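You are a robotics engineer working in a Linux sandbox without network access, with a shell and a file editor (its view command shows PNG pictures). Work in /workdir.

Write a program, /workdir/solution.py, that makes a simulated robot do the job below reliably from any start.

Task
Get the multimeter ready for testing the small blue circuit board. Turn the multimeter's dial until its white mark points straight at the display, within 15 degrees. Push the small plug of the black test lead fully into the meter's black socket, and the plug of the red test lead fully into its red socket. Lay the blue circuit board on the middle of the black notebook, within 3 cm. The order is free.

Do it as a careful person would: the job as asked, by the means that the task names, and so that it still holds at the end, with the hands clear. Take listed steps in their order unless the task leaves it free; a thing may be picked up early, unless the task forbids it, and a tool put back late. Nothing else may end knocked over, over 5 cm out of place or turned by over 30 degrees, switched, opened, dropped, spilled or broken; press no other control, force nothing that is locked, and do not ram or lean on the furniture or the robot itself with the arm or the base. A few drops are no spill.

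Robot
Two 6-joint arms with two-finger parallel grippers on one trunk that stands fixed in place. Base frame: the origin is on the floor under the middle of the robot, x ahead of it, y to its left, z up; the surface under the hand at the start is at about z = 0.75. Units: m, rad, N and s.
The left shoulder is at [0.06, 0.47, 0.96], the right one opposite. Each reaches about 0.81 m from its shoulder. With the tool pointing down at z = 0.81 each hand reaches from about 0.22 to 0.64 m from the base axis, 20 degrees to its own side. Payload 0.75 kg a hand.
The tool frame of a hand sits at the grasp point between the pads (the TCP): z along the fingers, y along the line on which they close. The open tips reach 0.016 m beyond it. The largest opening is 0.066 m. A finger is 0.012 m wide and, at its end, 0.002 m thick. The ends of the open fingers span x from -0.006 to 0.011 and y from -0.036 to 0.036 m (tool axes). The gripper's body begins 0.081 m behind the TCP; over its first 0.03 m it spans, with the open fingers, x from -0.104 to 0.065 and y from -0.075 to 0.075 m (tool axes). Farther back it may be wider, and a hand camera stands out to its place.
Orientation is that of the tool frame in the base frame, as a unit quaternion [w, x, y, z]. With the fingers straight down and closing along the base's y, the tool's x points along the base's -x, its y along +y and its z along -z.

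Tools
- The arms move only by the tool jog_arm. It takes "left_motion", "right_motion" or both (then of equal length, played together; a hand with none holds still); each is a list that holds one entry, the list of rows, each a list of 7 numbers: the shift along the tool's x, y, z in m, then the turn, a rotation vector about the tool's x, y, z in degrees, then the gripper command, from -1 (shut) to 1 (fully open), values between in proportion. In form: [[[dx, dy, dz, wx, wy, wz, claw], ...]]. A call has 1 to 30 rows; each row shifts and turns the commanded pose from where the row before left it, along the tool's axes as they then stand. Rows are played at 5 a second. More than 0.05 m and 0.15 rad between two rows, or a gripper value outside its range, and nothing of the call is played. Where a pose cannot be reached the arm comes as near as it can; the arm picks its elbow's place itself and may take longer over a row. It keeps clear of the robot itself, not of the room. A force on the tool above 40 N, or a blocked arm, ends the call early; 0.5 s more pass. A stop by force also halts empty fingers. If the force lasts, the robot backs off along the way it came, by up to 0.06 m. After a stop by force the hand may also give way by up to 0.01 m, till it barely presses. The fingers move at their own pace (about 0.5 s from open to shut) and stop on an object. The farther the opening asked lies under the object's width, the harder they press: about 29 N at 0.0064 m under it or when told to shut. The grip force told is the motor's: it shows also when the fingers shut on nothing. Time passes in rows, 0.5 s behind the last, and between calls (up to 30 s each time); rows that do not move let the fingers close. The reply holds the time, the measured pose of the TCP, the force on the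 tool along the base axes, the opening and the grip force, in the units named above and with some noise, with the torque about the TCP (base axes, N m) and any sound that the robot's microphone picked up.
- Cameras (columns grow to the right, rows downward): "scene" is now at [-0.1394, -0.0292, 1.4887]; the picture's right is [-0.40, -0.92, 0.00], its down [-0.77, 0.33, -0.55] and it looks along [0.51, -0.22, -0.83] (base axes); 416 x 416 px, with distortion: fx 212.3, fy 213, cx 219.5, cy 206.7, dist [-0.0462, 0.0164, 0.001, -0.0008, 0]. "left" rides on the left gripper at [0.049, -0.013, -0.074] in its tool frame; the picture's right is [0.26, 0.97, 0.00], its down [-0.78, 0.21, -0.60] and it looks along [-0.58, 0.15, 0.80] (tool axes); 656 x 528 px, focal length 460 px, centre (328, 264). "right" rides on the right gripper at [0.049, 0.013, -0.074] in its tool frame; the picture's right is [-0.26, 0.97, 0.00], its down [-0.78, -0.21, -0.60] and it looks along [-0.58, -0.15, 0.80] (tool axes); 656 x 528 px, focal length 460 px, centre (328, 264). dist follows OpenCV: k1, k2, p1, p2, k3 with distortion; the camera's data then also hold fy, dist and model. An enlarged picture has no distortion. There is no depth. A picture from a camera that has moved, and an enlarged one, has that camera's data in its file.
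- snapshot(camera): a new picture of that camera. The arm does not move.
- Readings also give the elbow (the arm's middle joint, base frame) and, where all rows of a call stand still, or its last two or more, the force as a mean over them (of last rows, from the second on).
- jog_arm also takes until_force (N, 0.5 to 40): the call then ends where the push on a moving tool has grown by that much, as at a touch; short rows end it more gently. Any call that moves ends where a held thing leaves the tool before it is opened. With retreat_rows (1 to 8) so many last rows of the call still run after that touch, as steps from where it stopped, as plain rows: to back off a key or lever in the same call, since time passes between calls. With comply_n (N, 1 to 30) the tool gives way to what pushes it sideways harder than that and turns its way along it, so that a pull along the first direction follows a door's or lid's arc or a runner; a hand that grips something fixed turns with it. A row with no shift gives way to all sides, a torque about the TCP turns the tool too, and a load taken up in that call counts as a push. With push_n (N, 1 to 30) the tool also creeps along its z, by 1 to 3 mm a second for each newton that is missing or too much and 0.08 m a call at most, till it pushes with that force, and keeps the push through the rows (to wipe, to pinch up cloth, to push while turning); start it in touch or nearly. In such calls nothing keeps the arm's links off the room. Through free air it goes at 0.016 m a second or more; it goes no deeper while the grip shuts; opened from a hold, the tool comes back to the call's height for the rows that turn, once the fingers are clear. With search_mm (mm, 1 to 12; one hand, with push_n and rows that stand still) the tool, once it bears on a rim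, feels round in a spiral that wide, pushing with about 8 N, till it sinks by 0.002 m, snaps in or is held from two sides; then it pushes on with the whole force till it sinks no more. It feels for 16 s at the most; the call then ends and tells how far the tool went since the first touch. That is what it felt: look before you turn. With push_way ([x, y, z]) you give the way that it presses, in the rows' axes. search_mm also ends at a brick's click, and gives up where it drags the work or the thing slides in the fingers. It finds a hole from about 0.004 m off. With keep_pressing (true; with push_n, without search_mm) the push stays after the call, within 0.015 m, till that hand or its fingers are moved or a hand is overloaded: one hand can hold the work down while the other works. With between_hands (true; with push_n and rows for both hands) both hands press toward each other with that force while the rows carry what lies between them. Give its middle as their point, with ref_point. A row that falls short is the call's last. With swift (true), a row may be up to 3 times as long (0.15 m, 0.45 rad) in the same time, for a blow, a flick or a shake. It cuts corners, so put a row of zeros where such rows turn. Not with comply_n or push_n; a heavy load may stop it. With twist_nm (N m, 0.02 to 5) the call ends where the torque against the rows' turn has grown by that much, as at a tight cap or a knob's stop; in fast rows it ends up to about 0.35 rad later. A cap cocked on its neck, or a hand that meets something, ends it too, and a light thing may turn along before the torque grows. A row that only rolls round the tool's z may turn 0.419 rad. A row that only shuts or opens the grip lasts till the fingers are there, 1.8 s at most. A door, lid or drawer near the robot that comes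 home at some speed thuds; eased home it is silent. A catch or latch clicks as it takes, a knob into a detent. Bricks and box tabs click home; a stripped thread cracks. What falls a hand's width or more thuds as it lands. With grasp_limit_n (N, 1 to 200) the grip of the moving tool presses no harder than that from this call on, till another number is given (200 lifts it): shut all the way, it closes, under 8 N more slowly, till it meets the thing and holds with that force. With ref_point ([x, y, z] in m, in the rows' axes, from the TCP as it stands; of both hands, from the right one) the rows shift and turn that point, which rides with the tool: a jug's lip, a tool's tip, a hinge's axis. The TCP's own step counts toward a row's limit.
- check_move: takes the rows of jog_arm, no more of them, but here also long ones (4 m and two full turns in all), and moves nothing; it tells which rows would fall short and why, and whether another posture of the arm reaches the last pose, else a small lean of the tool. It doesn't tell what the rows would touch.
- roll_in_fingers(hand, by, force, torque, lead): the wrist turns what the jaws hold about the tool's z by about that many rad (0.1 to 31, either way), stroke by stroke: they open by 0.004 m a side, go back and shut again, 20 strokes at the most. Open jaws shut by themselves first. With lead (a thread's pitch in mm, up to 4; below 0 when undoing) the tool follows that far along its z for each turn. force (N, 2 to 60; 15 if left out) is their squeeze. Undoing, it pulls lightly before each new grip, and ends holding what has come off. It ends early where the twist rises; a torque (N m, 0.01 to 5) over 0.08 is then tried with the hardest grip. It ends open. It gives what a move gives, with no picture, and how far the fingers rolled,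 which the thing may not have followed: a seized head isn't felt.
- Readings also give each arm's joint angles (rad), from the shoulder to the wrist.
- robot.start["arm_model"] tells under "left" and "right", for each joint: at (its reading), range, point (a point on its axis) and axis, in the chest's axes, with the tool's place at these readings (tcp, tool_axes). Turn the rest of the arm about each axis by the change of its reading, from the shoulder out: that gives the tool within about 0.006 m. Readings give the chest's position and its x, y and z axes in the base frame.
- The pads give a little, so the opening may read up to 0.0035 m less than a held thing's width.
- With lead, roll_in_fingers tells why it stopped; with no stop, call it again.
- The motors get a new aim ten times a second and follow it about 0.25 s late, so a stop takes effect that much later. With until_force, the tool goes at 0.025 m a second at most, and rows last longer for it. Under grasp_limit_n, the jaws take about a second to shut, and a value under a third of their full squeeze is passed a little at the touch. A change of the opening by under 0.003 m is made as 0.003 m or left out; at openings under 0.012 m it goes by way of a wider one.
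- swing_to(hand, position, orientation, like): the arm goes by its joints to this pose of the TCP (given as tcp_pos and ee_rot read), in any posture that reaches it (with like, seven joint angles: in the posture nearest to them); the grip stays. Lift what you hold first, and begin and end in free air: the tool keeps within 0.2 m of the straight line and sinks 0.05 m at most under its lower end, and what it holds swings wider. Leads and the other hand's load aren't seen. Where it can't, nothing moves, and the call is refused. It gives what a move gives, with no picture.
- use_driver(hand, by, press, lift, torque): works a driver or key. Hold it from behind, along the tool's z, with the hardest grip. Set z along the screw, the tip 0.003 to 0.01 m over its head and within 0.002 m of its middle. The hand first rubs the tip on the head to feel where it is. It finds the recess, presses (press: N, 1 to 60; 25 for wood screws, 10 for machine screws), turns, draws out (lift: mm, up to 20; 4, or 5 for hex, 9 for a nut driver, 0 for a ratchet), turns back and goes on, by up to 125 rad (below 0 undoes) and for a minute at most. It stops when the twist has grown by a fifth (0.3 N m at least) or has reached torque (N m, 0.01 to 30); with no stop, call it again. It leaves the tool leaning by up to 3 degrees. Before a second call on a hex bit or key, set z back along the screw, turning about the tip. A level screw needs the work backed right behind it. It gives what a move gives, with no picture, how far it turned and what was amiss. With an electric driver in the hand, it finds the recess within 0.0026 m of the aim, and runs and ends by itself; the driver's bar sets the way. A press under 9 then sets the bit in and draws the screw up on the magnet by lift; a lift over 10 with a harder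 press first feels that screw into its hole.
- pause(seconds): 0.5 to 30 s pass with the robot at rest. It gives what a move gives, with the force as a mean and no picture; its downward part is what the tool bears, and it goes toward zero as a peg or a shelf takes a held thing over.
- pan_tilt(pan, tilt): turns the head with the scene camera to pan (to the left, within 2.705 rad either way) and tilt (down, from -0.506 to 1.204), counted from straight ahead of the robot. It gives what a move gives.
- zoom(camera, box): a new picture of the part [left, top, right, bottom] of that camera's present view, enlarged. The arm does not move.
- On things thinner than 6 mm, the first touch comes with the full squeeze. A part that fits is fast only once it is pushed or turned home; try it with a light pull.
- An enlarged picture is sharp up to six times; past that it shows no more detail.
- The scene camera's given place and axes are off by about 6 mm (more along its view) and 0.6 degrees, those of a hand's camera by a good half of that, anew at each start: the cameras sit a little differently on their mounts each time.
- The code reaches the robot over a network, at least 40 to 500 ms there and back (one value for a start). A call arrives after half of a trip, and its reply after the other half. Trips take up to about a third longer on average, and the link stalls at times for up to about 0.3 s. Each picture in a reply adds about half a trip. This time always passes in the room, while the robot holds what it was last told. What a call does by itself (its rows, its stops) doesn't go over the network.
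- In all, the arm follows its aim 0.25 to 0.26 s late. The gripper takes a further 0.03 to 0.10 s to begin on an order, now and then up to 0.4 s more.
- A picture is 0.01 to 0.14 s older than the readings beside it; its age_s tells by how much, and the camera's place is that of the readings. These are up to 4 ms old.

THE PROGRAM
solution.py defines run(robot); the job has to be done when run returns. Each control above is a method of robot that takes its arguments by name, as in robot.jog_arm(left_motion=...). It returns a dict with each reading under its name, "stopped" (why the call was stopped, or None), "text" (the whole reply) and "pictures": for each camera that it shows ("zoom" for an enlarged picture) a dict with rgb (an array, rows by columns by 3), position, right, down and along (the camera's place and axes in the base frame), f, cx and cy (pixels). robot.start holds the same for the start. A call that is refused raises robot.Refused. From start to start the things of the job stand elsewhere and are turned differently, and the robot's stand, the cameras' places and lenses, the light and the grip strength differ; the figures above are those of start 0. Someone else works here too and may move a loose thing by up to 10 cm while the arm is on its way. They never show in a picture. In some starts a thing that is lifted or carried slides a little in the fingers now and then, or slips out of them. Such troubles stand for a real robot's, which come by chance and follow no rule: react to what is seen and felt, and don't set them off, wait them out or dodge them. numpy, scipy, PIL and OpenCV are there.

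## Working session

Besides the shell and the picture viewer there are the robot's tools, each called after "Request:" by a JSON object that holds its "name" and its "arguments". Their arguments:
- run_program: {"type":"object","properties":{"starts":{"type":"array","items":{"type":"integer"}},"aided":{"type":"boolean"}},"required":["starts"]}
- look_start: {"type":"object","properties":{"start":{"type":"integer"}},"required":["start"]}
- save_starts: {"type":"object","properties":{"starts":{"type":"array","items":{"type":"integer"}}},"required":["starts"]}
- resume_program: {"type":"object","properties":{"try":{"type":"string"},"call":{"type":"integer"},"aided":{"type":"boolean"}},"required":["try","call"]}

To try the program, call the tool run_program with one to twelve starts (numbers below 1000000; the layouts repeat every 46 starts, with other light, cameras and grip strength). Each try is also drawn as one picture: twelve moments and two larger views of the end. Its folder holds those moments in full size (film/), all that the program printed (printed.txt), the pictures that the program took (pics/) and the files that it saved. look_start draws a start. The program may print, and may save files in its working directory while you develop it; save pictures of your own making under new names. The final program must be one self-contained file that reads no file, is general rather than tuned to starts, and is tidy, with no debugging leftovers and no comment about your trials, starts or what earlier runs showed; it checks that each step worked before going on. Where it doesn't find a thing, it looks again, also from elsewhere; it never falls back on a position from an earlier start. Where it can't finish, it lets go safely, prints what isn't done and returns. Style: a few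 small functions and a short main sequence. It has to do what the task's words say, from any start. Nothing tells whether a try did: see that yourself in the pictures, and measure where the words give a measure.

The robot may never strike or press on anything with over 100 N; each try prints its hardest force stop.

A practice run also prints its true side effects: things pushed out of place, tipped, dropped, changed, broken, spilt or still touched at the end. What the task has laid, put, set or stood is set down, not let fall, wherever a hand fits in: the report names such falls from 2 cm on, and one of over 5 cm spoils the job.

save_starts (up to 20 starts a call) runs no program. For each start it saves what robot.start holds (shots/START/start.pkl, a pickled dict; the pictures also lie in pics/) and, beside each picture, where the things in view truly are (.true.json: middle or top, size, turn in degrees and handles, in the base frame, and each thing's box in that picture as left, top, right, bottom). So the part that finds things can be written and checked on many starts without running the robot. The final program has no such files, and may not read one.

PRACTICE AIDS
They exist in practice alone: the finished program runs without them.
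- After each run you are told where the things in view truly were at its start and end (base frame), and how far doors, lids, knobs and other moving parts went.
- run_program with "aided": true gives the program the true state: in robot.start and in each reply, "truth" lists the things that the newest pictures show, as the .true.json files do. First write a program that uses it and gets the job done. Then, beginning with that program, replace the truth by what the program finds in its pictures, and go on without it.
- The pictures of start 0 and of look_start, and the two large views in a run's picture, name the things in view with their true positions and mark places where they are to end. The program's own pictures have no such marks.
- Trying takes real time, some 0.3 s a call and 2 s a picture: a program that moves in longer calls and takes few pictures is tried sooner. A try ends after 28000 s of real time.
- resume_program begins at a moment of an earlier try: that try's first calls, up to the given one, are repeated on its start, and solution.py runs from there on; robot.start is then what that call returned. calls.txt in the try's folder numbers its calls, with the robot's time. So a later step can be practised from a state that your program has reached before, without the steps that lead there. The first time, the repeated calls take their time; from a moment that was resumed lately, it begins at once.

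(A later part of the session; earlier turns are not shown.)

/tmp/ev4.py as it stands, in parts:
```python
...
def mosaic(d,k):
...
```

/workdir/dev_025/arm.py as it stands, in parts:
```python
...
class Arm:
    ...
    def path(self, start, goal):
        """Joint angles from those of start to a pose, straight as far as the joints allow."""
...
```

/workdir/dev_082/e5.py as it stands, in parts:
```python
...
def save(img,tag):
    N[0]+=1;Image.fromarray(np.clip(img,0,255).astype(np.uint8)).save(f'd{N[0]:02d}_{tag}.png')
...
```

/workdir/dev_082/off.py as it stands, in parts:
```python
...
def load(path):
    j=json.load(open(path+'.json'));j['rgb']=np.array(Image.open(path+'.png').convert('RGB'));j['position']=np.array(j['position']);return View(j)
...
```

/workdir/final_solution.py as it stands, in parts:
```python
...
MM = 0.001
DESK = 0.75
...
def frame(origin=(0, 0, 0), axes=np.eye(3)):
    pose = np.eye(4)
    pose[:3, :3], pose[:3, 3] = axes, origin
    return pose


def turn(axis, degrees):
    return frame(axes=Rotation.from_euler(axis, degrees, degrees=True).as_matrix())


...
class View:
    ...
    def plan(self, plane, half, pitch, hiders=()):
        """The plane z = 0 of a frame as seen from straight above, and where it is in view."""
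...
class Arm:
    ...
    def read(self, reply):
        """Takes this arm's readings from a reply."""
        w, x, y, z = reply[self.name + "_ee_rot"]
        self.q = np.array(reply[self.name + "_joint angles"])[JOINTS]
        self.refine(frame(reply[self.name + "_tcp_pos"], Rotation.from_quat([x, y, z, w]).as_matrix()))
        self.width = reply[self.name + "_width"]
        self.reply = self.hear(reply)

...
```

Request:
{"name": "run_program", "arguments": {"starts": [253,254,255,256,257,258,259,260,261,262,263]}}

```text
start 253: the program ran to its end; ended at 336 s after 190 calls; force stops 0; side effects: none; picture: runs/087_start253/film.png
truly, at the start (base frame, m): range dial middle [0.269, 0.049, 0.78], turned to 45.0 degrees (shut 0.0, open 270.0); multimeter middle [0.273, 0.048, 0.763], turned -105.0 degrees; test lead plug middle [0.309, 0.163, 0.757], turned -156.0 degrees; salvaged circuit board middle [0.337, -0.051, 0.754], turned -132.0 degrees; notebook middle [0.535, -0.078, 0.756], turned -7.0 degrees; test probe middle [0.291, -0.21, 0.756], turned -90.0 degrees; spare circuit board middle [0.37, -0.19, 0.754], turned -90.0 degrees; test probe middle [0.352, 0.24, 0.755], turned -90.0 degrees; test lead middle [0.35, 0.274, 0.753]; small battery middle [0.479, 0.188, 0.759], turned -78.0 degrees; case screw middle [0.502, 0.107, 0.756], turned 50.0 degrees; test lead middle [0.178, -0.04, 0.691]; small battery middle [0.461, 0.246, 0.759], turned -87.0 degrees; case screw middle [0.516, 0.097, 0.756], turned -50.0 degrees; screw tray middle [0.525, 0.1, 0.756], turned -94.0 degrees; case screw middle [0.529, 0.106, 0.756], turned 5.0 degrees
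truly, at the end (base frame, m): range dial middle [0.264, 0.052, 0.78], turned to 135.0 degrees (shut 0.0, open 270.0); test lead plug middle [0.212, 0.046, 0.784], turned 75.0 degrees; multimeter middle [0.267, 0.051, 0.763], turned -105.0 degrees; test lead plug middle [0.233, 0.047, 0.784], turned 179.0 degrees; salvaged circuit board middle [0.532, -0.077, 0.767], turned -140.0 degrees; notebook middle [0.535, -0.078, 0.756], turned -7.0 degrees; test lead middle [0.32, 0.255, 0.756]; steel parts dish middle [0.3, -0.43, 0.771], turned -90.0 degrees; test probe middle [0.352, 0.24, 0.755], turned -90.0 degrees; test probe middle [0.291, -0.21, 0.756], turned -90.0 degrees; spare circuit board middle [0.37, -0.19, 0.754], turned -90.0 degrees; ruler middle [0.426, -0.31, 0.751], turned -90.0 degrees; small battery middle [0.461, 0.246, 0.759], turned -87.0 degrees; power resistor middle [0.486, -0.358, 0.758], turned -84.0 degrees; small battery middle [0.495, 0.245, 0.759], turned -91.0 degrees; glass fuse middle [0.492, -0.253, 0.757], turned -98.0 degrees
truly, parts that move: range dial turns from 0 (shut) to 270 (open) degrees: 45 at the start, 44.6 to 135.2 on the way, 135 at the end
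All done.

start 254: the program ran to its end; ended at 389 s after 218 calls; force stops 0; side effects: none; picture: runs/087_start254/film.png
truly, at the start (base frame, m): range dial middle [0.425, 0.03, 0.78], turned to 45.0 degrees (shut 0.0, open 270.0); multimeter middle [0.421, 0.028, 0.763], turned 115.0 degrees; salvaged circuit board middle [0.414, -0.077, 0.754], turned -173.0 degrees; notebook middle [0.617, -0.149, 0.756], turned 98.0 degrees; test probe middle [0.398, 0.19, 0.755], turned -91.0 degrees; test lead middle [0.304, 0.122, 0.752]; spare circuit board middle [0.42, -0.24, 0.754], turned -90.0 degrees; small battery middle [0.511, 0.196, 0.759], turned -87.0 degrees; ruler middle [0.476, -0.36, 0.751], turned -90.0 degrees; small battery middle [0.529, 0.138, 0.759], turned -78.0 degrees; glass fuse middle [0.542, -0.303, 0.757], turned -98.0 degrees; test probe middle [0.342, -0.26, 0.755], turned -90.0 degrees; small battery middle [0.545, 0.195, 0.759], turned -91.0 degrees; blown fuse middle [0.582, -0.304, 0.757], turned -88.0 degrees; battery tray middle [0.56, 0.17, 0.758], turned -88.0 degrees; power resistor middle [0.536, -0.408, 0.758], turned -84.0 degrees
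truly, at the end (base frame, m): range dial middle [0.416, 0.029, 0.78], turned to 135.0 degrees (shut 0.0, open 270.0); test lead plug middle [0.453, 0.068, 0.784], turned -99.0 degrees; multimeter middle [0.412, 0.027, 0.763], turned 116.0 degrees; test lead plug middle [0.435, 0.054, 0.784], turned 24.0 degrees; salvaged circuit board middle [0.61, -0.148, 0.767], turned -149.0 degrees; notebook middle [0.617, -0.149, 0.756], turned 98.0 degrees; test probe middle [0.342, -0.26, 0.755], turned -90.0 degrees; steel parts dish middle [0.35, -0.48, 0.771], turned -90.0 degrees; spare circuit board middle [0.42, -0.24, 0.754], turned -90.0 degrees; test probe middle [0.398, 0.19, 0.755], turned -91.0 degrees; test lead middle [0.34, 0.132, 0.757]; ruler middle [0.476, -0.36, 0.751], turned -90.0 degrees; small battery middle [0.511, 0.196, 0.759], turned -87.0 degrees; glass fuse middle [0.542, -0.303, 0.757], turned -98.0 degrees; test lead middle [0.285, 0.025, 0.746]; small battery middle [0.545, 0.195, 0.759], turned -91.0 degrees
truly, parts that move: range dial turns from 0 (shut) to 270 (open) degrees: 45 at the start, 44.8 to 136.3 on the way, 135 at the end
All done.

start 255: the program ran to its end; ended at 379 s after 200 calls; force stops 0; side effects: none; picture: runs/087_start255/film.png
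truly, at the start (base frame, m): range dial middle [0.372, 0.053, 0.78], turned to 45.0 degrees (shut 0.0, open 270.0); multimeter middle [0.376, 0.053, 0.763], turned -93.0 degrees; test lead plug middle [0.347, 0.137, 0.757], turned 45.0 degrees; salvaged circuit board middle [0.415, -0.043, 0.754], turned -22.0 degrees; notebook middle [0.574, 0.001, 0.756], turned 96.0 degrees; test probe middle [0.341, -0.16, 0.756], turned -90.0 degrees; spare circuit board middle [0.42, -0.14, 0.754], turned -90.0 degrees; ruler middle [0.476, -0.26, 0.751], turned -90.0 degrees; glass fuse middle [0.542, -0.203, 0.757], turned -98.0 degrees; steel parts dish middle [0.35, -0.38, 0.771], turned -90.0 degrees; test lead middle [0.34, 0.254, 0.752]; blown fuse middle [0.582, -0.204, 0.757], turned -88.0 degrees; power resistor middle [0.536, -0.308, 0.758], turned -84.0 degrees; test lead middle [0.219, -0.026, 0.67]; test probe middle [0.402, 0.29, 0.755], turned -89.0 degrees; parts tray middle [0.585, -0.27, 0.758], turned -92.0 degrees
truly, at the end (base frame, m): range dial middle [0.373, 0.05, 0.78], turned to 135.0 degrees (shut 0.0, open 270.0); test lead plug middle [0.319, 0.034, 0.784], turned 26.0 degrees; multimeter middle [0.377, 0.05, 0.763], turned -90.0 degrees; test lead plug middle [0.344, 0.038, 0.784], turned -166.0 degrees; salvaged circuit board middle [0.56, 0.005, 0.767], turned -43.0 degrees; notebook middle [0.574, 0.001, 0.756], turned 96.0 degrees; steel parts dish middle [0.35, -0.38, 0.771], turned -90.0 degrees; test lead middle [0.35, 0.247, 0.757]; test probe middle [0.402, 0.29, 0.755], turned -89.0 degrees; test probe middle [0.342, -0.16, 0.756], turned -89.0 degrees; ruler middle [0.476, -0.26, 0.751], turned -90.0 degrees; small battery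 middle [0.511, 0.296, 0.759], turned -87.0 degrees; spare circuit board middle [0.42, -0.14, 0.754], turned -90.0 degrees; small battery middle [0.529, 0.238, 0.759], turned -78.0 degrees; small battery middle [0.545, 0.295, 0.759], turned -91.0 degrees; power resistor middle [0.536, -0.308, 0.758], turned -84.0 degrees
truly, parts that move: range dial turns from 0 (shut) to 270 (open) degrees: 45 at the start, 44.7 to 135.1 on the way, 135 at the end
All done.

start 256: the program ran to its end; ended at 507 s after 284 calls; force stops 0; side effects: none; picture: runs/087_start256/film.png
truly, at the start (base frame, m): range dial middle [0.36, 0.013, 0.78], turned to 45.0 degrees (shut 0.0, open 270.0); multimeter middle [0.359, 0.017, 0.763], turned 20.0 degrees; test lead plug middle [0.291, 0.174, 0.757], turned -65.0 degrees; salvaged circuit board middle [0.344, -0.12, 0.754], turned -148.0 degrees; notebook middle [0.585, -0.087, 0.756], turned 71.0 degrees; spare circuit board middle [0.37, -0.19, 0.754], turned -90.0 degrees; test probe middle [0.291, -0.21, 0.756], turned -90.0 degrees; ruler middle [0.426, -0.31, 0.751], turned -90.0 degrees; glass fuse middle [0.492, -0.253, 0.757], turned -98.0 degrees; test lead middle [0.285, -0.047, 0.757]; blown fuse middle [0.532, -0.254, 0.757], turned -88.0 degrees; power resistor middle [0.486, -0.358, 0.758], turned -84.0 degrees; parts tray middle [0.535, -0.32, 0.758], turned -92.0 degrees; glass fuse middle [0.572, -0.255, 0.757], turned -78.0 degrees; power resistor middle [0.53, -0.36, 0.758], turned -89.0 degrees; steel parts dish middle [0.3, -0.43, 0.771], turned -90.0 degrees
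truly, at the end (base frame, m): range dial middle [0.36, 0.01, 0.78], turned to 135.0 degrees (shut 0.0, open 270.0); test lead plug middle [0.385, -0.036, 0.784], turned 63.0 degrees; multimeter middle [0.358, 0.014, 0.763], turned 18.0 degrees; test lead plug middle [0.38, -0.013, 0.784], turned -57.0 degrees; salvaged circuit board middle [0.58, -0.089, 0.767], turned -144.0 degrees; notebook middle [0.584, -0.088, 0.756], turned 72.0 degrees; steel parts dish middle [0.3, -0.43, 0.771], turned -90.0 degrees; test probe middle [0.352, 0.24, 0.755], turned -89.0 degrees; test probe middle [0.292, -0.21, 0.756], turned -90.0 degrees; test lead middle [0.351, 0.229, 0.758]; spare circuit board middle [0.37, -0.19, 0.754], turned -90.0 degrees; ruler middle [0.426, -0.31, 0.751], turned -90.0 degrees; small battery middle [0.461, 0.246, 0.759], turned -87.0 degrees; power resistor middle [0.486, -0.358, 0.758], turned -84.0 degrees; glass fuse middle [0.492, -0.253, 0.757], turned -98.0 degrees; small battery middle [0.495, 0.245, 0.759], turned -91.0 degrees
truly, parts that move: range dial turns from 0 (shut) to 270 (open) degrees: 45 at the start, 45 to 135 on the way, 135 at the end; computer power button slides from 0 (shut) to 2 (open) mm: -0 at the start, -0 to -0 on the way, -0 at the end
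All done.

start 257: the program ran to its end; ended at 551 s after 267 calls; force stops 0; side effects: none; picture: runs/087_start257/film.png
truly, at the start (base frame, m): range dial middle [0.418, -0.029, 0.78], turned to 45.0 degrees (shut 0.0, open 270.0); multimeter middle [0.422, -0.028, 0.763], turned -81.0 degrees; salvaged circuit board middle [0.32, -0.13, 0.754], turned -160.0 degrees; notebook middle [0.61, -0.116, 0.756], turned 93.0 degrees; test lead middle [0.341, 0.137, 0.752]; test probe middle [0.402, 0.19, 0.755], turned -90.0 degrees; test probe middle [0.342, -0.259, 0.755], turned -89.0 degrees; spare circuit board middle [0.42, -0.24, 0.754], turned -90.0 degrees; small battery middle [0.529, 0.138, 0.759], turned -78.0 degrees; ruler middle [0.476, -0.36, 0.751], turned -90.0 degrees; test lead middle [0.243, -0.083, 0.743]; case screw middle [0.552, 0.058, 0.756], turned 50.0 degrees; small battery middle [0.511, 0.196, 0.759], turned -87.0 degrees; glass fuse middle [0.542, -0.302, 0.757], turned -98.0 degrees; case screw middle [0.566, 0.047, 0.756], turned -50.0 degrees; screw tray middle [0.575, 0.05, 0.756], turned -94.0 degrees
truly, at the end (base frame, m): range dial middle [0.448, -0.035, 0.78], turned to 135.0 degrees (shut 0.0, open 270.0); test lead plug middle [0.41, -0.075, 0.784], turned 47.0 degrees; multimeter middle [0.451, -0.032, 0.763], turned -59.0 degrees; test lead plug middle [0.424, -0.059, 0.784], turned -69.0 degrees; salvaged circuit board middle [0.6, -0.119, 0.767], turned -148.0 degrees; notebook middle [0.612, -0.116, 0.756], turned 92.0 degrees; test probe middle [0.351, -0.247, 0.755], turned -112.0 degrees; steel parts dish middle [0.35, -0.48, 0.771], turned -90.0 degrees; spare circuit board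 middle [0.42, -0.24, 0.754], turned -90.0 degrees; test probe middle [0.402, 0.19, 0.755], turned -90.0 degrees; test lead middle [0.353, 0.137, 0.755]; ruler middle [0.476, -0.36, 0.751], turned -90.0 degrees; test lead middle [0.372, -0.085, 0.765]; glass fuse middle [0.542, -0.302, 0.757], turned -98.0 degrees; power resistor middle [0.536, -0.408, 0.758], turned -84.0 degrees; small battery middle [0.511, 0.196, 0.759], turned -87.0 degrees
truly, parts that move: range dial turns from 0 (shut) to 270 (open) degrees: 45 at the start, 44.3 to 135 on the way, 135 at the end
Trouble: the multimeter is not where it was seen.
All done.

start 258: the program ran to its end; ended at 425 s after 219 calls; force stops 0; side effects: none; picture: runs/087_start258/film.png
truly, at the start (base frame, m): range dial middle [0.373, -0.062, 0.78], turned to 45.0 degrees (shut 0.0, open 270.0); multimeter middle [0.377, -0.062, 0.763], turned -95.0 degrees; salvaged circuit board middle [0.401, -0.149, 0.754], turned -53.0 degrees; notebook middle [0.671, -0.138, 0.756], turned -4.0 degrees; test probe middle [0.342, -0.26, 0.755], turned -90.0 degrees; test lead middle [0.33, 0.186, 0.752]; spare circuit board middle [0.42, -0.24, 0.754], turned -90.0 degrees; test lead middle [0.243, -0.01, 0.741]; test probe middle [0.398, 0.19, 0.755], turned -90.0 degrees; ruler middle [0.476, -0.36, 0.751], turned -90.0 degrees; glass fuse middle [0.542, -0.303, 0.757], turned -98.0 degrees; steel parts dish middle [0.35, -0.48, 0.771], turned -90.0 degrees; small battery middle [0.511, 0.196, 0.759], turned -87.0 degrees; small battery middle [0.529, 0.138, 0.759], turned -78.0 degrees; power resistor middle [0.536, -0.408, 0.758], turned -84.0 degrees; blown fuse middle [0.582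, -0.304, 0.757], turned -88.0 degrees
truly, at the end (base frame, m): range dial middle [0.371, -0.067, 0.78], turned to 135.0 degrees (shut 0.0, open 270.0); test lead plug middle [0.316, -0.079, 0.784], turned 12.0 degrees; multimeter middle [0.375, -0.067, 0.763], turned -93.0 degrees; test lead plug middle [0.342, -0.079, 0.784], turned 177.0 degrees; salvaged circuit board middle [0.674, -0.132, 0.767], turned -61.0 degrees; notebook middle [0.67, -0.138, 0.756], turned -4.0 degrees; test probe middle [0.342, -0.26, 0.755], turned -90.0 degrees; test lead middle [0.349, 0.171, 0.756]; steel parts dish middle [0.35, -0.48, 0.771], turned -90.0 degrees; test probe middle [0.398, 0.19, 0.755], turned -90.0 degrees; spare circuit board middle [0.42, -0.24, 0.754], turned -90.0 degrees; ruler middle [0.476, -0.36, 0.751], turned -90.0 degrees; small battery middle [0.511, 0.196, 0.759], turned -87.0 degrees; glass fuse middle [0.542, -0.303, 0.757], turned -98.0 degrees; power resistor middle [0.536, -0.408, 0.758], turned -84.0 degrees; small battery middle [0.545, 0.195, 0.759], turned -91.0 degrees
truly, parts that move: range dial turns from 0 (shut) to 270 (open) degrees: 45 at the start, 44.2 to 135 on the way, 135 at the end
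All done.

start 259: the program ran to its end; ended at 399 s after 216 calls; force stops 0; side effects: none; picture: runs/087_start259/film.png
truly, at the start (base frame, m): range dial middle [0.29, 0.093, 0.78], turned to 45.0 degrees (shut 0.0, open 270.0); multimeter middle [0.293, 0.096, 0.763], turned -48.0 degrees; test lead plug middle [0.369, 0.184, 0.757], turned -175.0 degrees; salvaged circuit board middle [0.25, -0.046, 0.754], turned -97.0 degrees; notebook middle [0.582, -0.019, 0.756], turned 175.0 degrees; spare circuit board middle [0.37, -0.14, 0.754], turned -90.0 degrees; test probe middle [0.29, -0.16, 0.756], turned -90.0 degrees; ruler middle [0.426, -0.26, 0.751], turned -90.0 degrees; glass fuse middle [0.492, -0.203, 0.757], turned -98.0 degrees; blown fuse middle [0.532, -0.204, 0.757], turned -88.0 degrees; test probe middle [0.352, 0.29, 0.755], turned -90.0 degrees; test lead middle [0.371, 0.295, 0.754]; power resistor middle [0.486, -0.308, 0.758], turned -84.0 degrees; glass fuse middle [0.572, -0.205, 0.757], turned -78.0 degrees; parts tray middle [0.535, -0.27, 0.758], turned -92.0 degrees; test lead middle [0.198, 0.014, 0.72]
truly, at the end (base frame, m): range dial middle [0.29, 0.093, 0.78], turned to 135.0 degrees (shut 0.0, open 270.0); test lead plug middle [0.262, 0.045, 0.784], turned 57.0 degrees; multimeter middle [0.293, 0.096, 0.763], turned -46.0 degrees; test lead plug middle [0.279, 0.063, 0.784], turned -136.0 degrees; salvaged circuit board middle [0.571, -0.015, 0.767], turned 131.0 degrees; notebook middle [0.581, -0.02, 0.756], turned 175.0 degrees; steel parts dish middle [0.3, -0.38, 0.771], turned -90.0 degrees; test probe middle [0.352, 0.29, 0.755], turned -90.0 degrees; test lead middle [0.346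, 0.272, 0.756]; ruler middle [0.426, -0.26, 0.751], turned -90.0 degrees; small battery middle [0.461, 0.296, 0.759], turned -87.0 degrees; spare circuit board middle [0.37, -0.14, 0.754], turned -90.0 degrees; power resistor middle [0.486, -0.308, 0.758], turned -84.0 degrees; test probe middle [0.301, -0.11, 0.755], turned -92.0 degrees; small battery middle [0.479, 0.238, 0.759], turned -78.0 degrees; precision screwdriver middle [0.523, -0.422, 0.756], turned -6.0 degrees
truly, parts that move: range dial turns from 0 (shut) to 270 (open) degrees: 45 at the start, 44 to 135.1 on the way, 135 at the end
All done.

start 260: the program ran to its end; ended at 372 s after 198 calls; force stops 0; side effects: none; picture: runs/087_start260/film.png
truly, at the start (base frame, m): range dial middle [0.319, 0.011, 0.78], turned to 45.0 degrees (shut 0.0, open 270.0); multimeter middle [0.315, 0.011, 0.763], turned 84.0 degrees; test lead plug middle [0.298, 0.101, 0.757], turned 167.0 degrees; salvaged circuit board middle [0.374, -0.101, 0.754], turned -84.0 degrees; notebook middle [0.569, -0.165, 0.756], turned -86.0 degrees; spare circuit board middle [0.37, -0.24, 0.754], turned -90.0 degrees; test probe middle [0.29, -0.26, 0.756], turned -90.0 degrees; glass fuse middle [0.492, -0.303, 0.757], turned -98.0 degrees; ruler middle [0.426, -0.36, 0.751], turned -90.0 degrees; blown fuse middle [0.532, -0.304, 0.757], turned -88.0 degrees; glass fuse middle [0.572, -0.305, 0.757], turned -78.0 degrees; parts tray middle [0.535, -0.37, 0.758], turned -92.0 degrees; test probe middle [0.352, 0.19, 0.755], turned -90.0 degrees; test lead middle [0.351, 0.199, 0.753]; steel parts dish middle [0.3, -0.48, 0.771], turned -90.0 degrees; power resistor middle [0.573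, -0.411, 0.758], turned -94.0 degrees
truly, at the end (base frame, m): range dial middle [0.314, 0.015, 0.78], turned to 135.0 degrees (shut 0.0, open 270.0); test lead plug middle [0.362, 0.019, 0.784], turned 83.0 degrees; multimeter middle [0.31, 0.015, 0.763], turned 86.0 degrees; test lead plug middle [0.344, 0.03, 0.784], turned -38.0 degrees; salvaged circuit board middle [0.564, -0.166, 0.767], turned -58.0 degrees; notebook middle [0.569, -0.165, 0.756], turned -86.0 degrees; test probe middle [0.292, -0.26, 0.755], turned -87.0 degrees; spare circuit board middle [0.37, -0.24, 0.754], turned -90.0 degrees; steel parts dish middle [0.3, -0.48, 0.771], turned -90.0 degrees; test probe middle [0.352, 0.19, 0.755], turned -90.0 degrees; test lead middle [0.351, 0.196, 0.755]; ruler middle [0.426, -0.36, 0.751], turned -90.0 degrees; small battery middle [0.461, 0.196, 0.759], turned -87.0 degrees; glass fuse middle [0.492, -0.303, 0.757], turned -98.0 degrees; power resistor middle [0.486, -0.408, 0.758], turned -84.0 degrees; test lead middle [0.205, -0.102, 0.729]
truly, parts that move: range dial turns from 0 (shut) to 270 (open) degrees: 45 at the start, 44.7 to 135 on the way, 135 at the end
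All done.

start 261: the program ran to its end; ended at 590 s after 310 calls; force stops 0; side effects: none; picture: runs/087_start261/film.png
truly, at the start (base frame, m): range dial middle [0.445, 0.0, 0.78], turned to 45.0 degrees (shut 0.0, open 270.0); test lead plug middle [0.367, -0.088, 0.757], turned -158.0 degrees; multimeter middle [0.445, 0.004, 0.763], turned 1.0 degrees; test lead plug middle [0.401, -0.087, 0.757], turned 75.0 degrees; salvaged circuit board middle [0.389, -0.163, 0.754], turned -116.0 degrees; notebook middle [0.627, -0.144, 0.756], turned -74.0 degrees; test lead middle [0.358, 0.093, 0.752]; test probe middle [0.402, 0.19, 0.756], turned -90.0 degrees; small battery middle [0.529, 0.138, 0.759], turned -78.0 degrees; test lead middle [0.257, -0.048, 0.724]; case screw middle [0.552, 0.057, 0.756], turned 50.0 degrees; small battery middle [0.511, 0.196, 0.759], turned -87.0 degrees; test probe middle [0.342, -0.26, 0.755], turned -90.0 degrees; case screw middle [0.566, 0.047, 0.756], turned -50.0 degrees; screw tray middle [0.575, 0.05, 0.756], turned -94.0 degrees; spare circuit board middle [0.42, -0.24, 0.754], turned -90.0 degrees
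truly, at the end (base frame, m): range dial middle [0.433, 0.007, 0.78], turned to 135.0 degrees (shut 0.0, open 270.0); test lead plug middle [0.451, -0.046, 0.784], turned 95.0 degrees; multimeter middle [0.433, 0.011, 0.763], turned 4.0 degrees; test lead plug middle [0.443, -0.027, 0.784], turned 2.0 degrees; salvaged circuit board middle [0.619, -0.149, 0.767], turned -148.0 degrees; notebook middle [0.627, -0.144, 0.756], turned -74.0 degrees; test probe middle [0.342, -0.26, 0.755], turned -89.0 degrees; steel parts dish middle [0.35, -0.48, 0.771], turned -90.0 degrees; spare circuit board middle [0.42, -0.24, 0.754], turned -90.0 degrees; test probe middle [0.401, 0.19, 0.756], turned -90.0 degrees; test lead middle [0.359, 0.11, 0.756]; ruler middle [0.476, -0.36, 0.751], turned -90.0 degrees; test lead middle [0.276, -0.065, 0.734]; small battery middle [0.511, 0.196, 0.759], turned -87.0 degrees; glass fuse middle [0.542, -0.303, 0.757], turned -98.0 degrees; small battery middle [0.545, 0.195, 0.759], turned -91.0 degrees
truly, parts that move: range dial turns from 0 (shut) to 270 (open) degrees: 45 at the start, 45 to 135 on the way, 135 at the end
Trouble: the multimeter is not where it was seen.
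All done.

start 262: the program ran to its end; ended at 501 s after 215 calls; force stops 0; side effects: none; picture: runs/087_start262/film.png
truly, at the start (base frame, m): range dial middle [0.371, 0.037, 0.78], turned to 45.0 degrees (shut 0.0, open 270.0); test lead plug middle [0.436, -0.148, 0.757], turned 33.0 degrees; multimeter middle [0.37, 0.033, 0.763], turned 162.0 degrees; salvaged circuit board middle [0.445, -0.091, 0.754], turned 40.0 degrees; notebook middle [0.646, -0.135, 0.756], turned -178.0 degrees; spare circuit board middle [0.42, -0.24, 0.754], turned -90.0 degrees; test probe middle [0.342, -0.26, 0.755], turned -90.0 degrees; test lead middle [0.278, -0.046, 0.747]; glass fuse middle [0.542, -0.303, 0.757], turned -98.0 degrees; ruler middle [0.476, -0.36, 0.751], turned -90.0 degrees; blown fuse middle [0.582, -0.304, 0.757], turned -88.0 degrees; test lead middle [0.344, 0.171, 0.756]; glass fuse middle [0.622, -0.305, 0.757], turned -78.0 degrees; test probe middle [0.402, 0.19, 0.755], turned -90.0 degrees; case screw middle [0.566, 0.047, 0.756], turned -50.0 degrees; case screw middle [0.552, 0.057, 0.756], turned 50.0 degrees
truly, at the end (base frame, m): range dial middle [0.369, 0.037, 0.78], turned to 135.0 degrees (shut 0.0, open 270.0); test lead plug middle [0.367, 0.093, 0.784], turned -73.0 degrees; multimeter middle [0.368, 0.034, 0.763], turned 164.0 degrees; test lead plug middle [0.36, 0.071, 0.784], turned 30.0 degrees; salvaged circuit board middle [0.639, -0.131, 0.767], turned 30.0 degrees; notebook middle [0.646, -0.135, 0.756], turned -178.0 degrees; test probe middle [0.342, -0.26, 0.755], turned -90.0 degrees; test lead middle [0.345, 0.173, 0.758]; steel parts dish middle [0.35, -0.48, 0.771], turned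 -90.0 degrees; test probe middle [0.402, 0.19, 0.755], turned -90.0 degrees; spare circuit board middle [0.42, -0.24, 0.754], turned -90.0 degrees; ruler middle [0.476, -0.36, 0.751], turned -90.0 degrees; small battery middle [0.511, 0.196, 0.759], turned -87.0 degrees; glass fuse middle [0.542, -0.303, 0.757], turned -98.0 degrees; test lead middle [0.306, 0.014, 0.76]; small battery middle [0.545, 0.195, 0.759], turned -91.0 degrees
truly, parts that move: range dial turns from 0 (shut) to 270 (open) degrees: 45 at the start, 44 to 135.2 on the way, 135 at the end
All done.

start 263: the program ran to its end; ended at 376 s after 209 calls; force stops 0; side effects: none; picture: runs/087_start263/film.png
truly, at the start (base frame, m): range dial middle [0.413, 0.017, 0.78], turned to 45.0 degrees (shut 0.0, open 270.0); multimeter middle [0.414, 0.021, 0.763], turned -20.0 degrees; salvaged circuit board middle [0.377, -0.169, 0.754], turned -171.0 degrees; notebook middle [0.628, -0.13, 0.756], turned -80.0 degrees; test lead middle [0.321, 0.141, 0.752]; test probe middle [0.402, 0.19, 0.755], turned -90.0 degrees; test probe middle [0.341, -0.26, 0.755], turned -90.0 degrees; test lead middle [0.25, 0.002, 0.739]; spare circuit board middle [0.42, -0.24, 0.754], turned -90.0 degrees; small battery middle [0.529, 0.138, 0.759], turned -78.0 degrees; small battery middle [0.511, 0.196, 0.759], turned -87.0 degrees; case screw middle [0.552, 0.057, 0.756], turned 50.0 degrees; small battery middle [0.545, 0.195, 0.759], turned -91.0 degrees; case screw middle [0.566, 0.047, 0.756], turned -50.0 degrees; small battery middle [0.574, 0.139, 0.759], turned -98.0 degrees; battery tray middle [0.56, 0.17, 0.758], turned -88.0 degrees
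truly, at the end (base frame, m): range dial middle [0.413, 0.014, 0.78], turned to 135.0 degrees (shut 0.0, open 270.0); test lead plug middle [0.409, -0.04, 0.784], turned 46.0 degrees; multimeter middle [0.415, 0.018, 0.763], turned -17.0 degrees; test lead plug middle [0.415, -0.017, 0.784], turned -74.0 degrees; salvaged circuit board middle [0.621, -0.126, 0.767], turned -149.0 degrees; notebook middle [0.628, -0.13, 0.756], turned -80.0 degrees; test probe middle [0.341, -0.259, 0.755], turned -88.0 degrees; steel parts dish middle [0.35, -0.48, 0.771], turned -90.0 degrees; spare circuit board middle [0.42, -0.24, 0.754], turned -90.0 degrees; test probe middle [0.402, 0.19, 0.755], turned -90.0 degrees; test lead middle [0.349, 0.146, 0.756]; ruler middle [0.476, -0.36, 0.751], turned -90.0 degrees; glass fuse middle [0.542, -0.303, 0.757], turned -98.0 degrees; small battery middle [0.511, 0.196, 0.759], turned -87.0 degrees; power resistor middle [0.536, -0.408, 0.758], turned -84.0 degrees; test lead middle [0.272, -0.018, 0.745]
truly, parts that move: range dial turns from 0 (shut) to 270 (open) degrees: 45 at the start, 44.7 to 135.4 on the way, 135 at the end
All done.
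```

```bash
cd /workdir && cat > /tmp/sheet.py <<'E'
import json,glob,os,sys
from PIL import Image,ImageDraw
def sheet(run,lo,hi,out,W=200,H=165,C=9,kinds=('left','right','zoom')):
    P=[p for p in sorted(glob.glob(f'runs/{run}/pics/*.png')) if lo<=int(os.path.basename(p)[:3])<=hi and os.path.basename(p)[4:-4] in kinds]
    P=[p for p in P if json.load(open(p[:-4]+'.json'))['position'][2]<1.2]
    M=Image.new('RGB',(C*W,-(-len(P)//C)*H))
    for i,p in enumerate(P):
        im=Image.open(p).convert('RGB');im.thumbnail((W,H));ImageDraw.Draw(im).text((5,5),os.path.basename(p)[:-4],fill=(255,255,0));M.paste(im,(i%C*W,i//C*H))
    M.save(out);print(len(P))
E
cat > /tmp/ev8.py <<'E'
exec(open('/tmp/ev4.py').read().split("if __name__")[0])
import sys
from PIL import ImageDraw
rows=[]
for run in sys.argv[1:]:
    ks=[int(os.path.basename(p)[:3]) for p in sorted(glob.glob(f'runs/{run}/pics/*_scene.png'))][1:]
    ks=[ks[0]]+[k for a,k in zip(ks,ks[1:]) if k-a>30]
    print(run,ks)
    row=[]
    for k in ks[:1]+ks[-3:]:
        v=mosaic(f'runs/{run}/pics',k)
        im=v.plan(frame([0.36,0,DESK])@turn('z',-90),(0.36,0.17),1.5*MM)[0]
        im=Image.fromarray(np.uint8(im));ImageDraw.Draw(im).text((5,5),f'{run} {k}',fill=(255,255,0));row.append(im)
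    rows.append(row)
w,h=rows[0][0].size
M=Image.new('RGB',(4*w,len(rows)*h))
for r,row in enumerate(rows):
    for c,im in enumerate(row): M.paste(im,(c*w,r*h))
M.save('pics/m.png');print(M.size)
E
python3 /tmp/ev8.py 087_start259 087_start257 087_start261 074_start121 076_start152 074_start106 072_start109
```

```text
087_start259 [5, 49, 184]
087_start257 [5, 50, 186]
087_start261 [5, 63, 95, 141, 329]
074_start121 [5, 50, 183]
076_start152 [5, 49, 195]
074_start106 [5, 50, 190]
072_start109 [5, 49, 80, 121, 173, 277]
(1924, 1589)
```

View /workdir/pics/m.png

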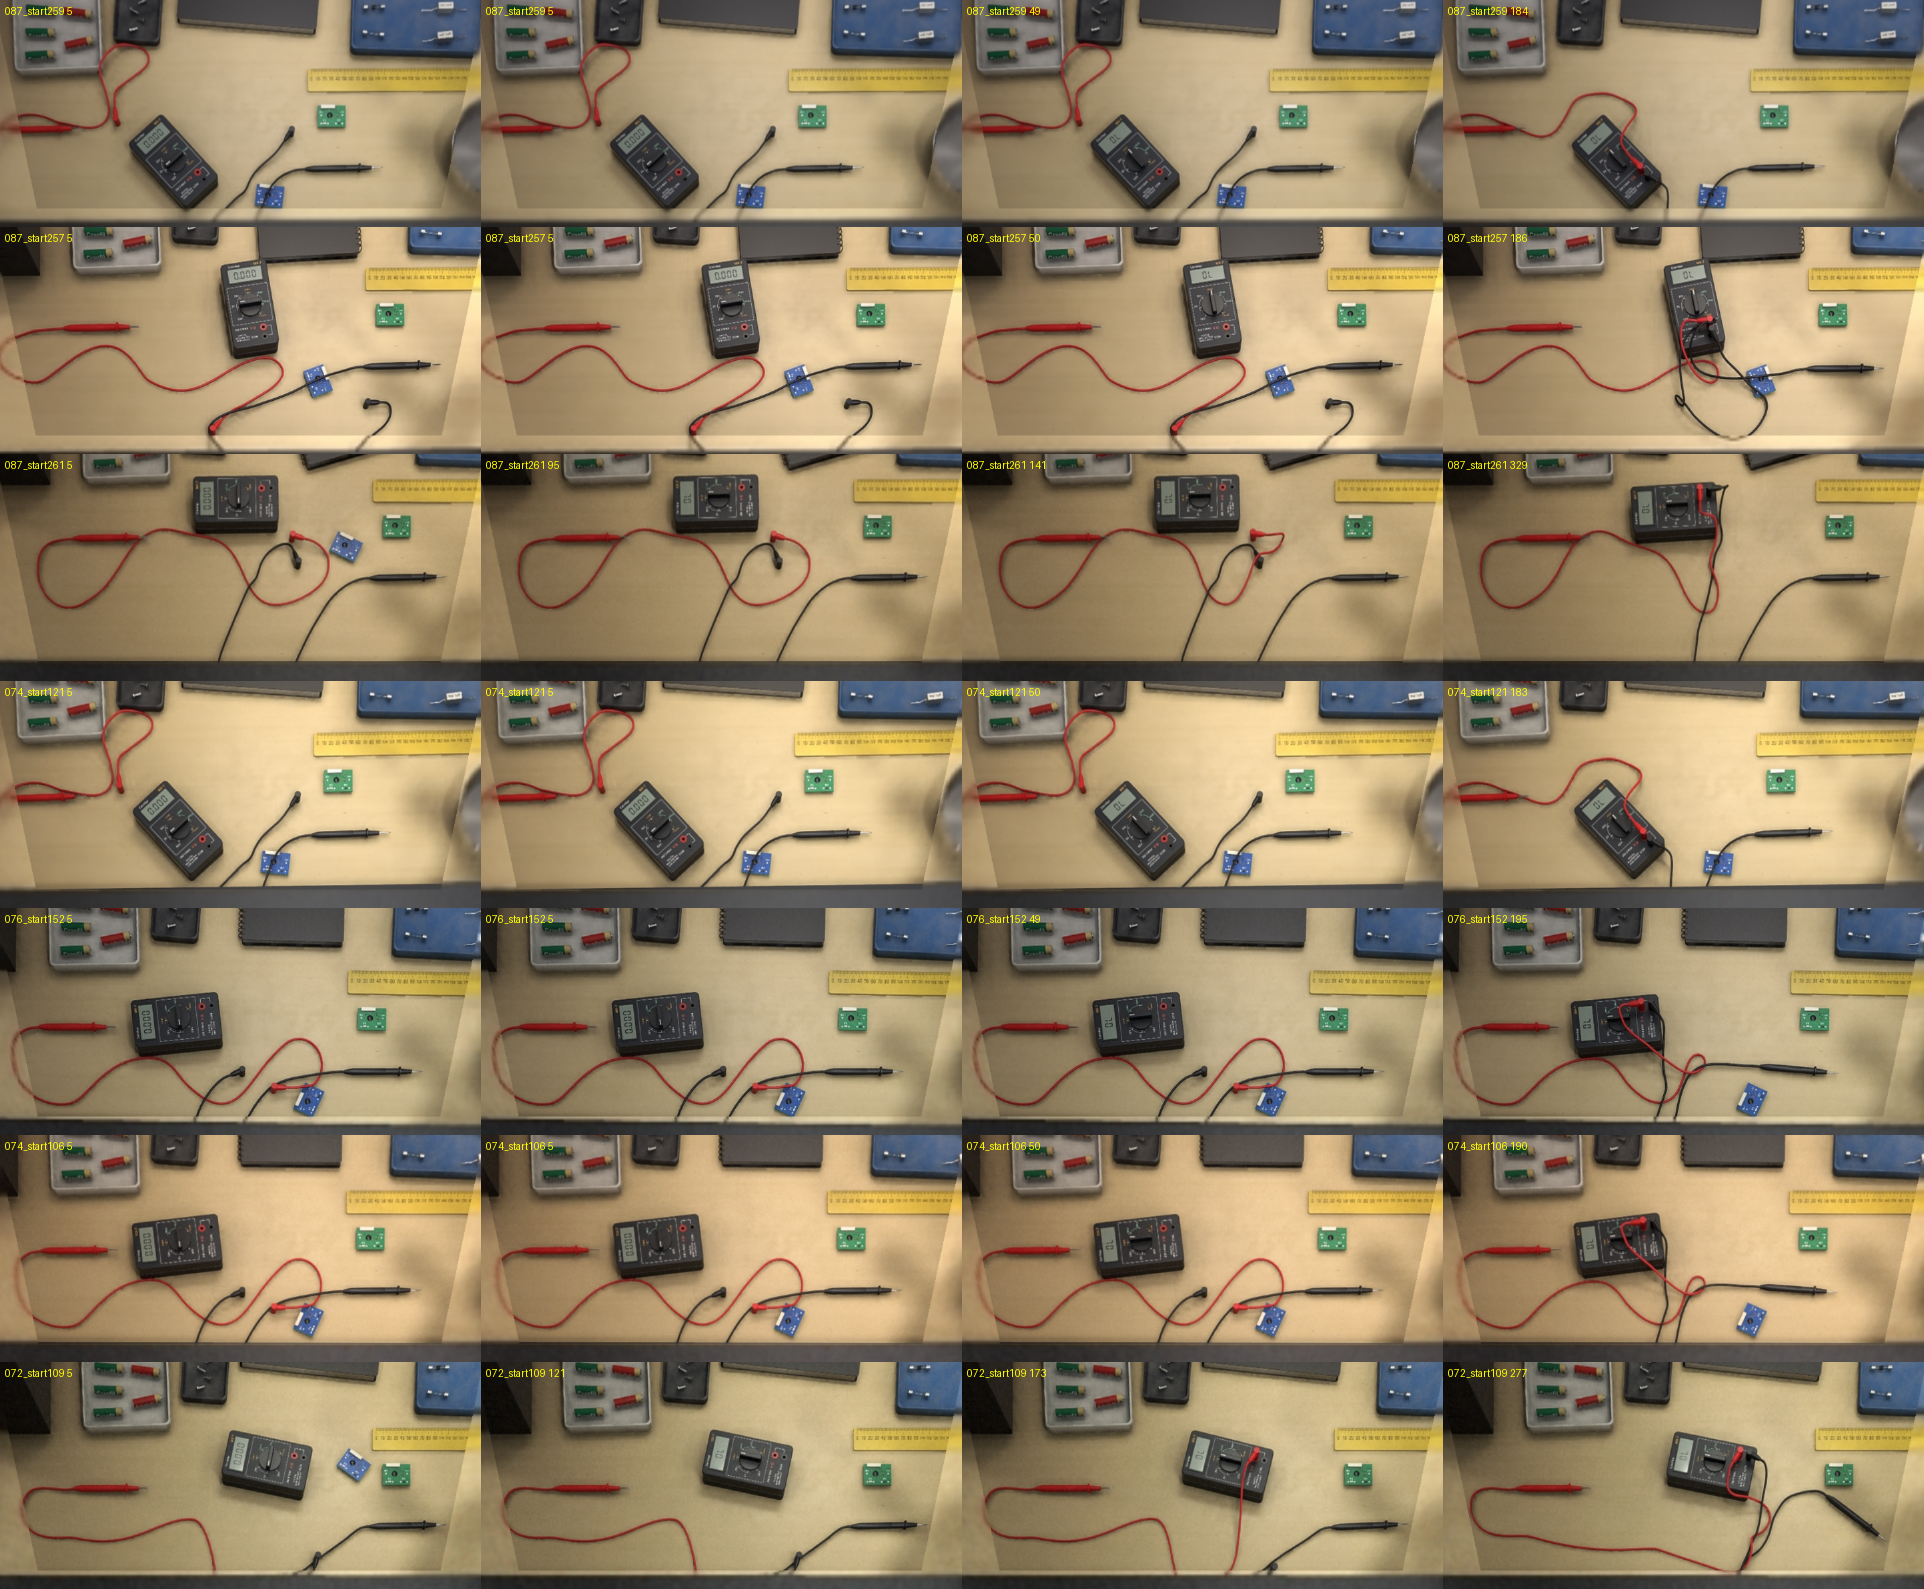

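```bash
cd /workdir && cat > /tmp/ev9.py <<'E'
exec(open('/tmp/ev4.py').read().split("if __name__")[0])
import sys
from PIL import ImageDraw
ims=[]
for arg in sys.argv[1:]:
    run,lo=arg.split(':')
    ks=[int(os.path.basename(p)[:3]) for p in sorted(glob.glob(f'runs/{run}/pics/*_scene.png'))][1:]
    ks=[k for k in ks if k>=int(lo)]
    print(run,ks)
    for k in ks:
        v=mosaic(f'runs/{run}/pics',k)
        im=v.plan(frame([0.38,-0.08,DESK])@turn('z',-90),(0.24,0.19),1.25*MM)[0]
        im=Image.fromarray(np.uint8(im));ImageDraw.Draw(im).text((5,5),f'{run} {k}',fill=(255,255,0));ims.append(im)
w,h=ims[0].size
M=Image.new('RGB',(5*w,-(-len(ims)//5)*h))
for i,im in enumerate(ims): M.paste(im,(i%5*w,i//5*h))
M.save('pics/m.png');print(M.size)
E
python3 /tmp/ev9.py 087_start259:180 087_start257:180 074_start121:180; grep -h "PLAN" runs/074_start121/log.txt | cut -c1-220
```

```text
087_start259 [184, 207, 233, 247]
087_start257 [186, 209, 231, 253, 275, 283, 297]
074_start121 [183, 207, 231, 236, 250]
(1925, 1220)
PLAN leads 2 0.003 True -0.016
PLAN black 0.4 right flip 180 tilt 12 swing 15
PLAN red 0.2 left flip 180 tilt 12 swing 0
PLAN leads 1 0.002 True -0.016
PLAN shift right [280.2 -75.  767.1] yaw -64.4 z [-0.075  0.157 -0.985] [290.  -20.  767.1] yaw -64.4 z [-0.075  0.157 -0.985]
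PLAN leads 1 0.022 False 0.018
PLAN board right 0.054 0.042 [247.4 -47.1 767.5] yaw -6.0 z [-0.257  0.027 -0.966] [566.  -21.2 780.3] yaw -138.4 z [ 0.481  0.427 -0.766]
```

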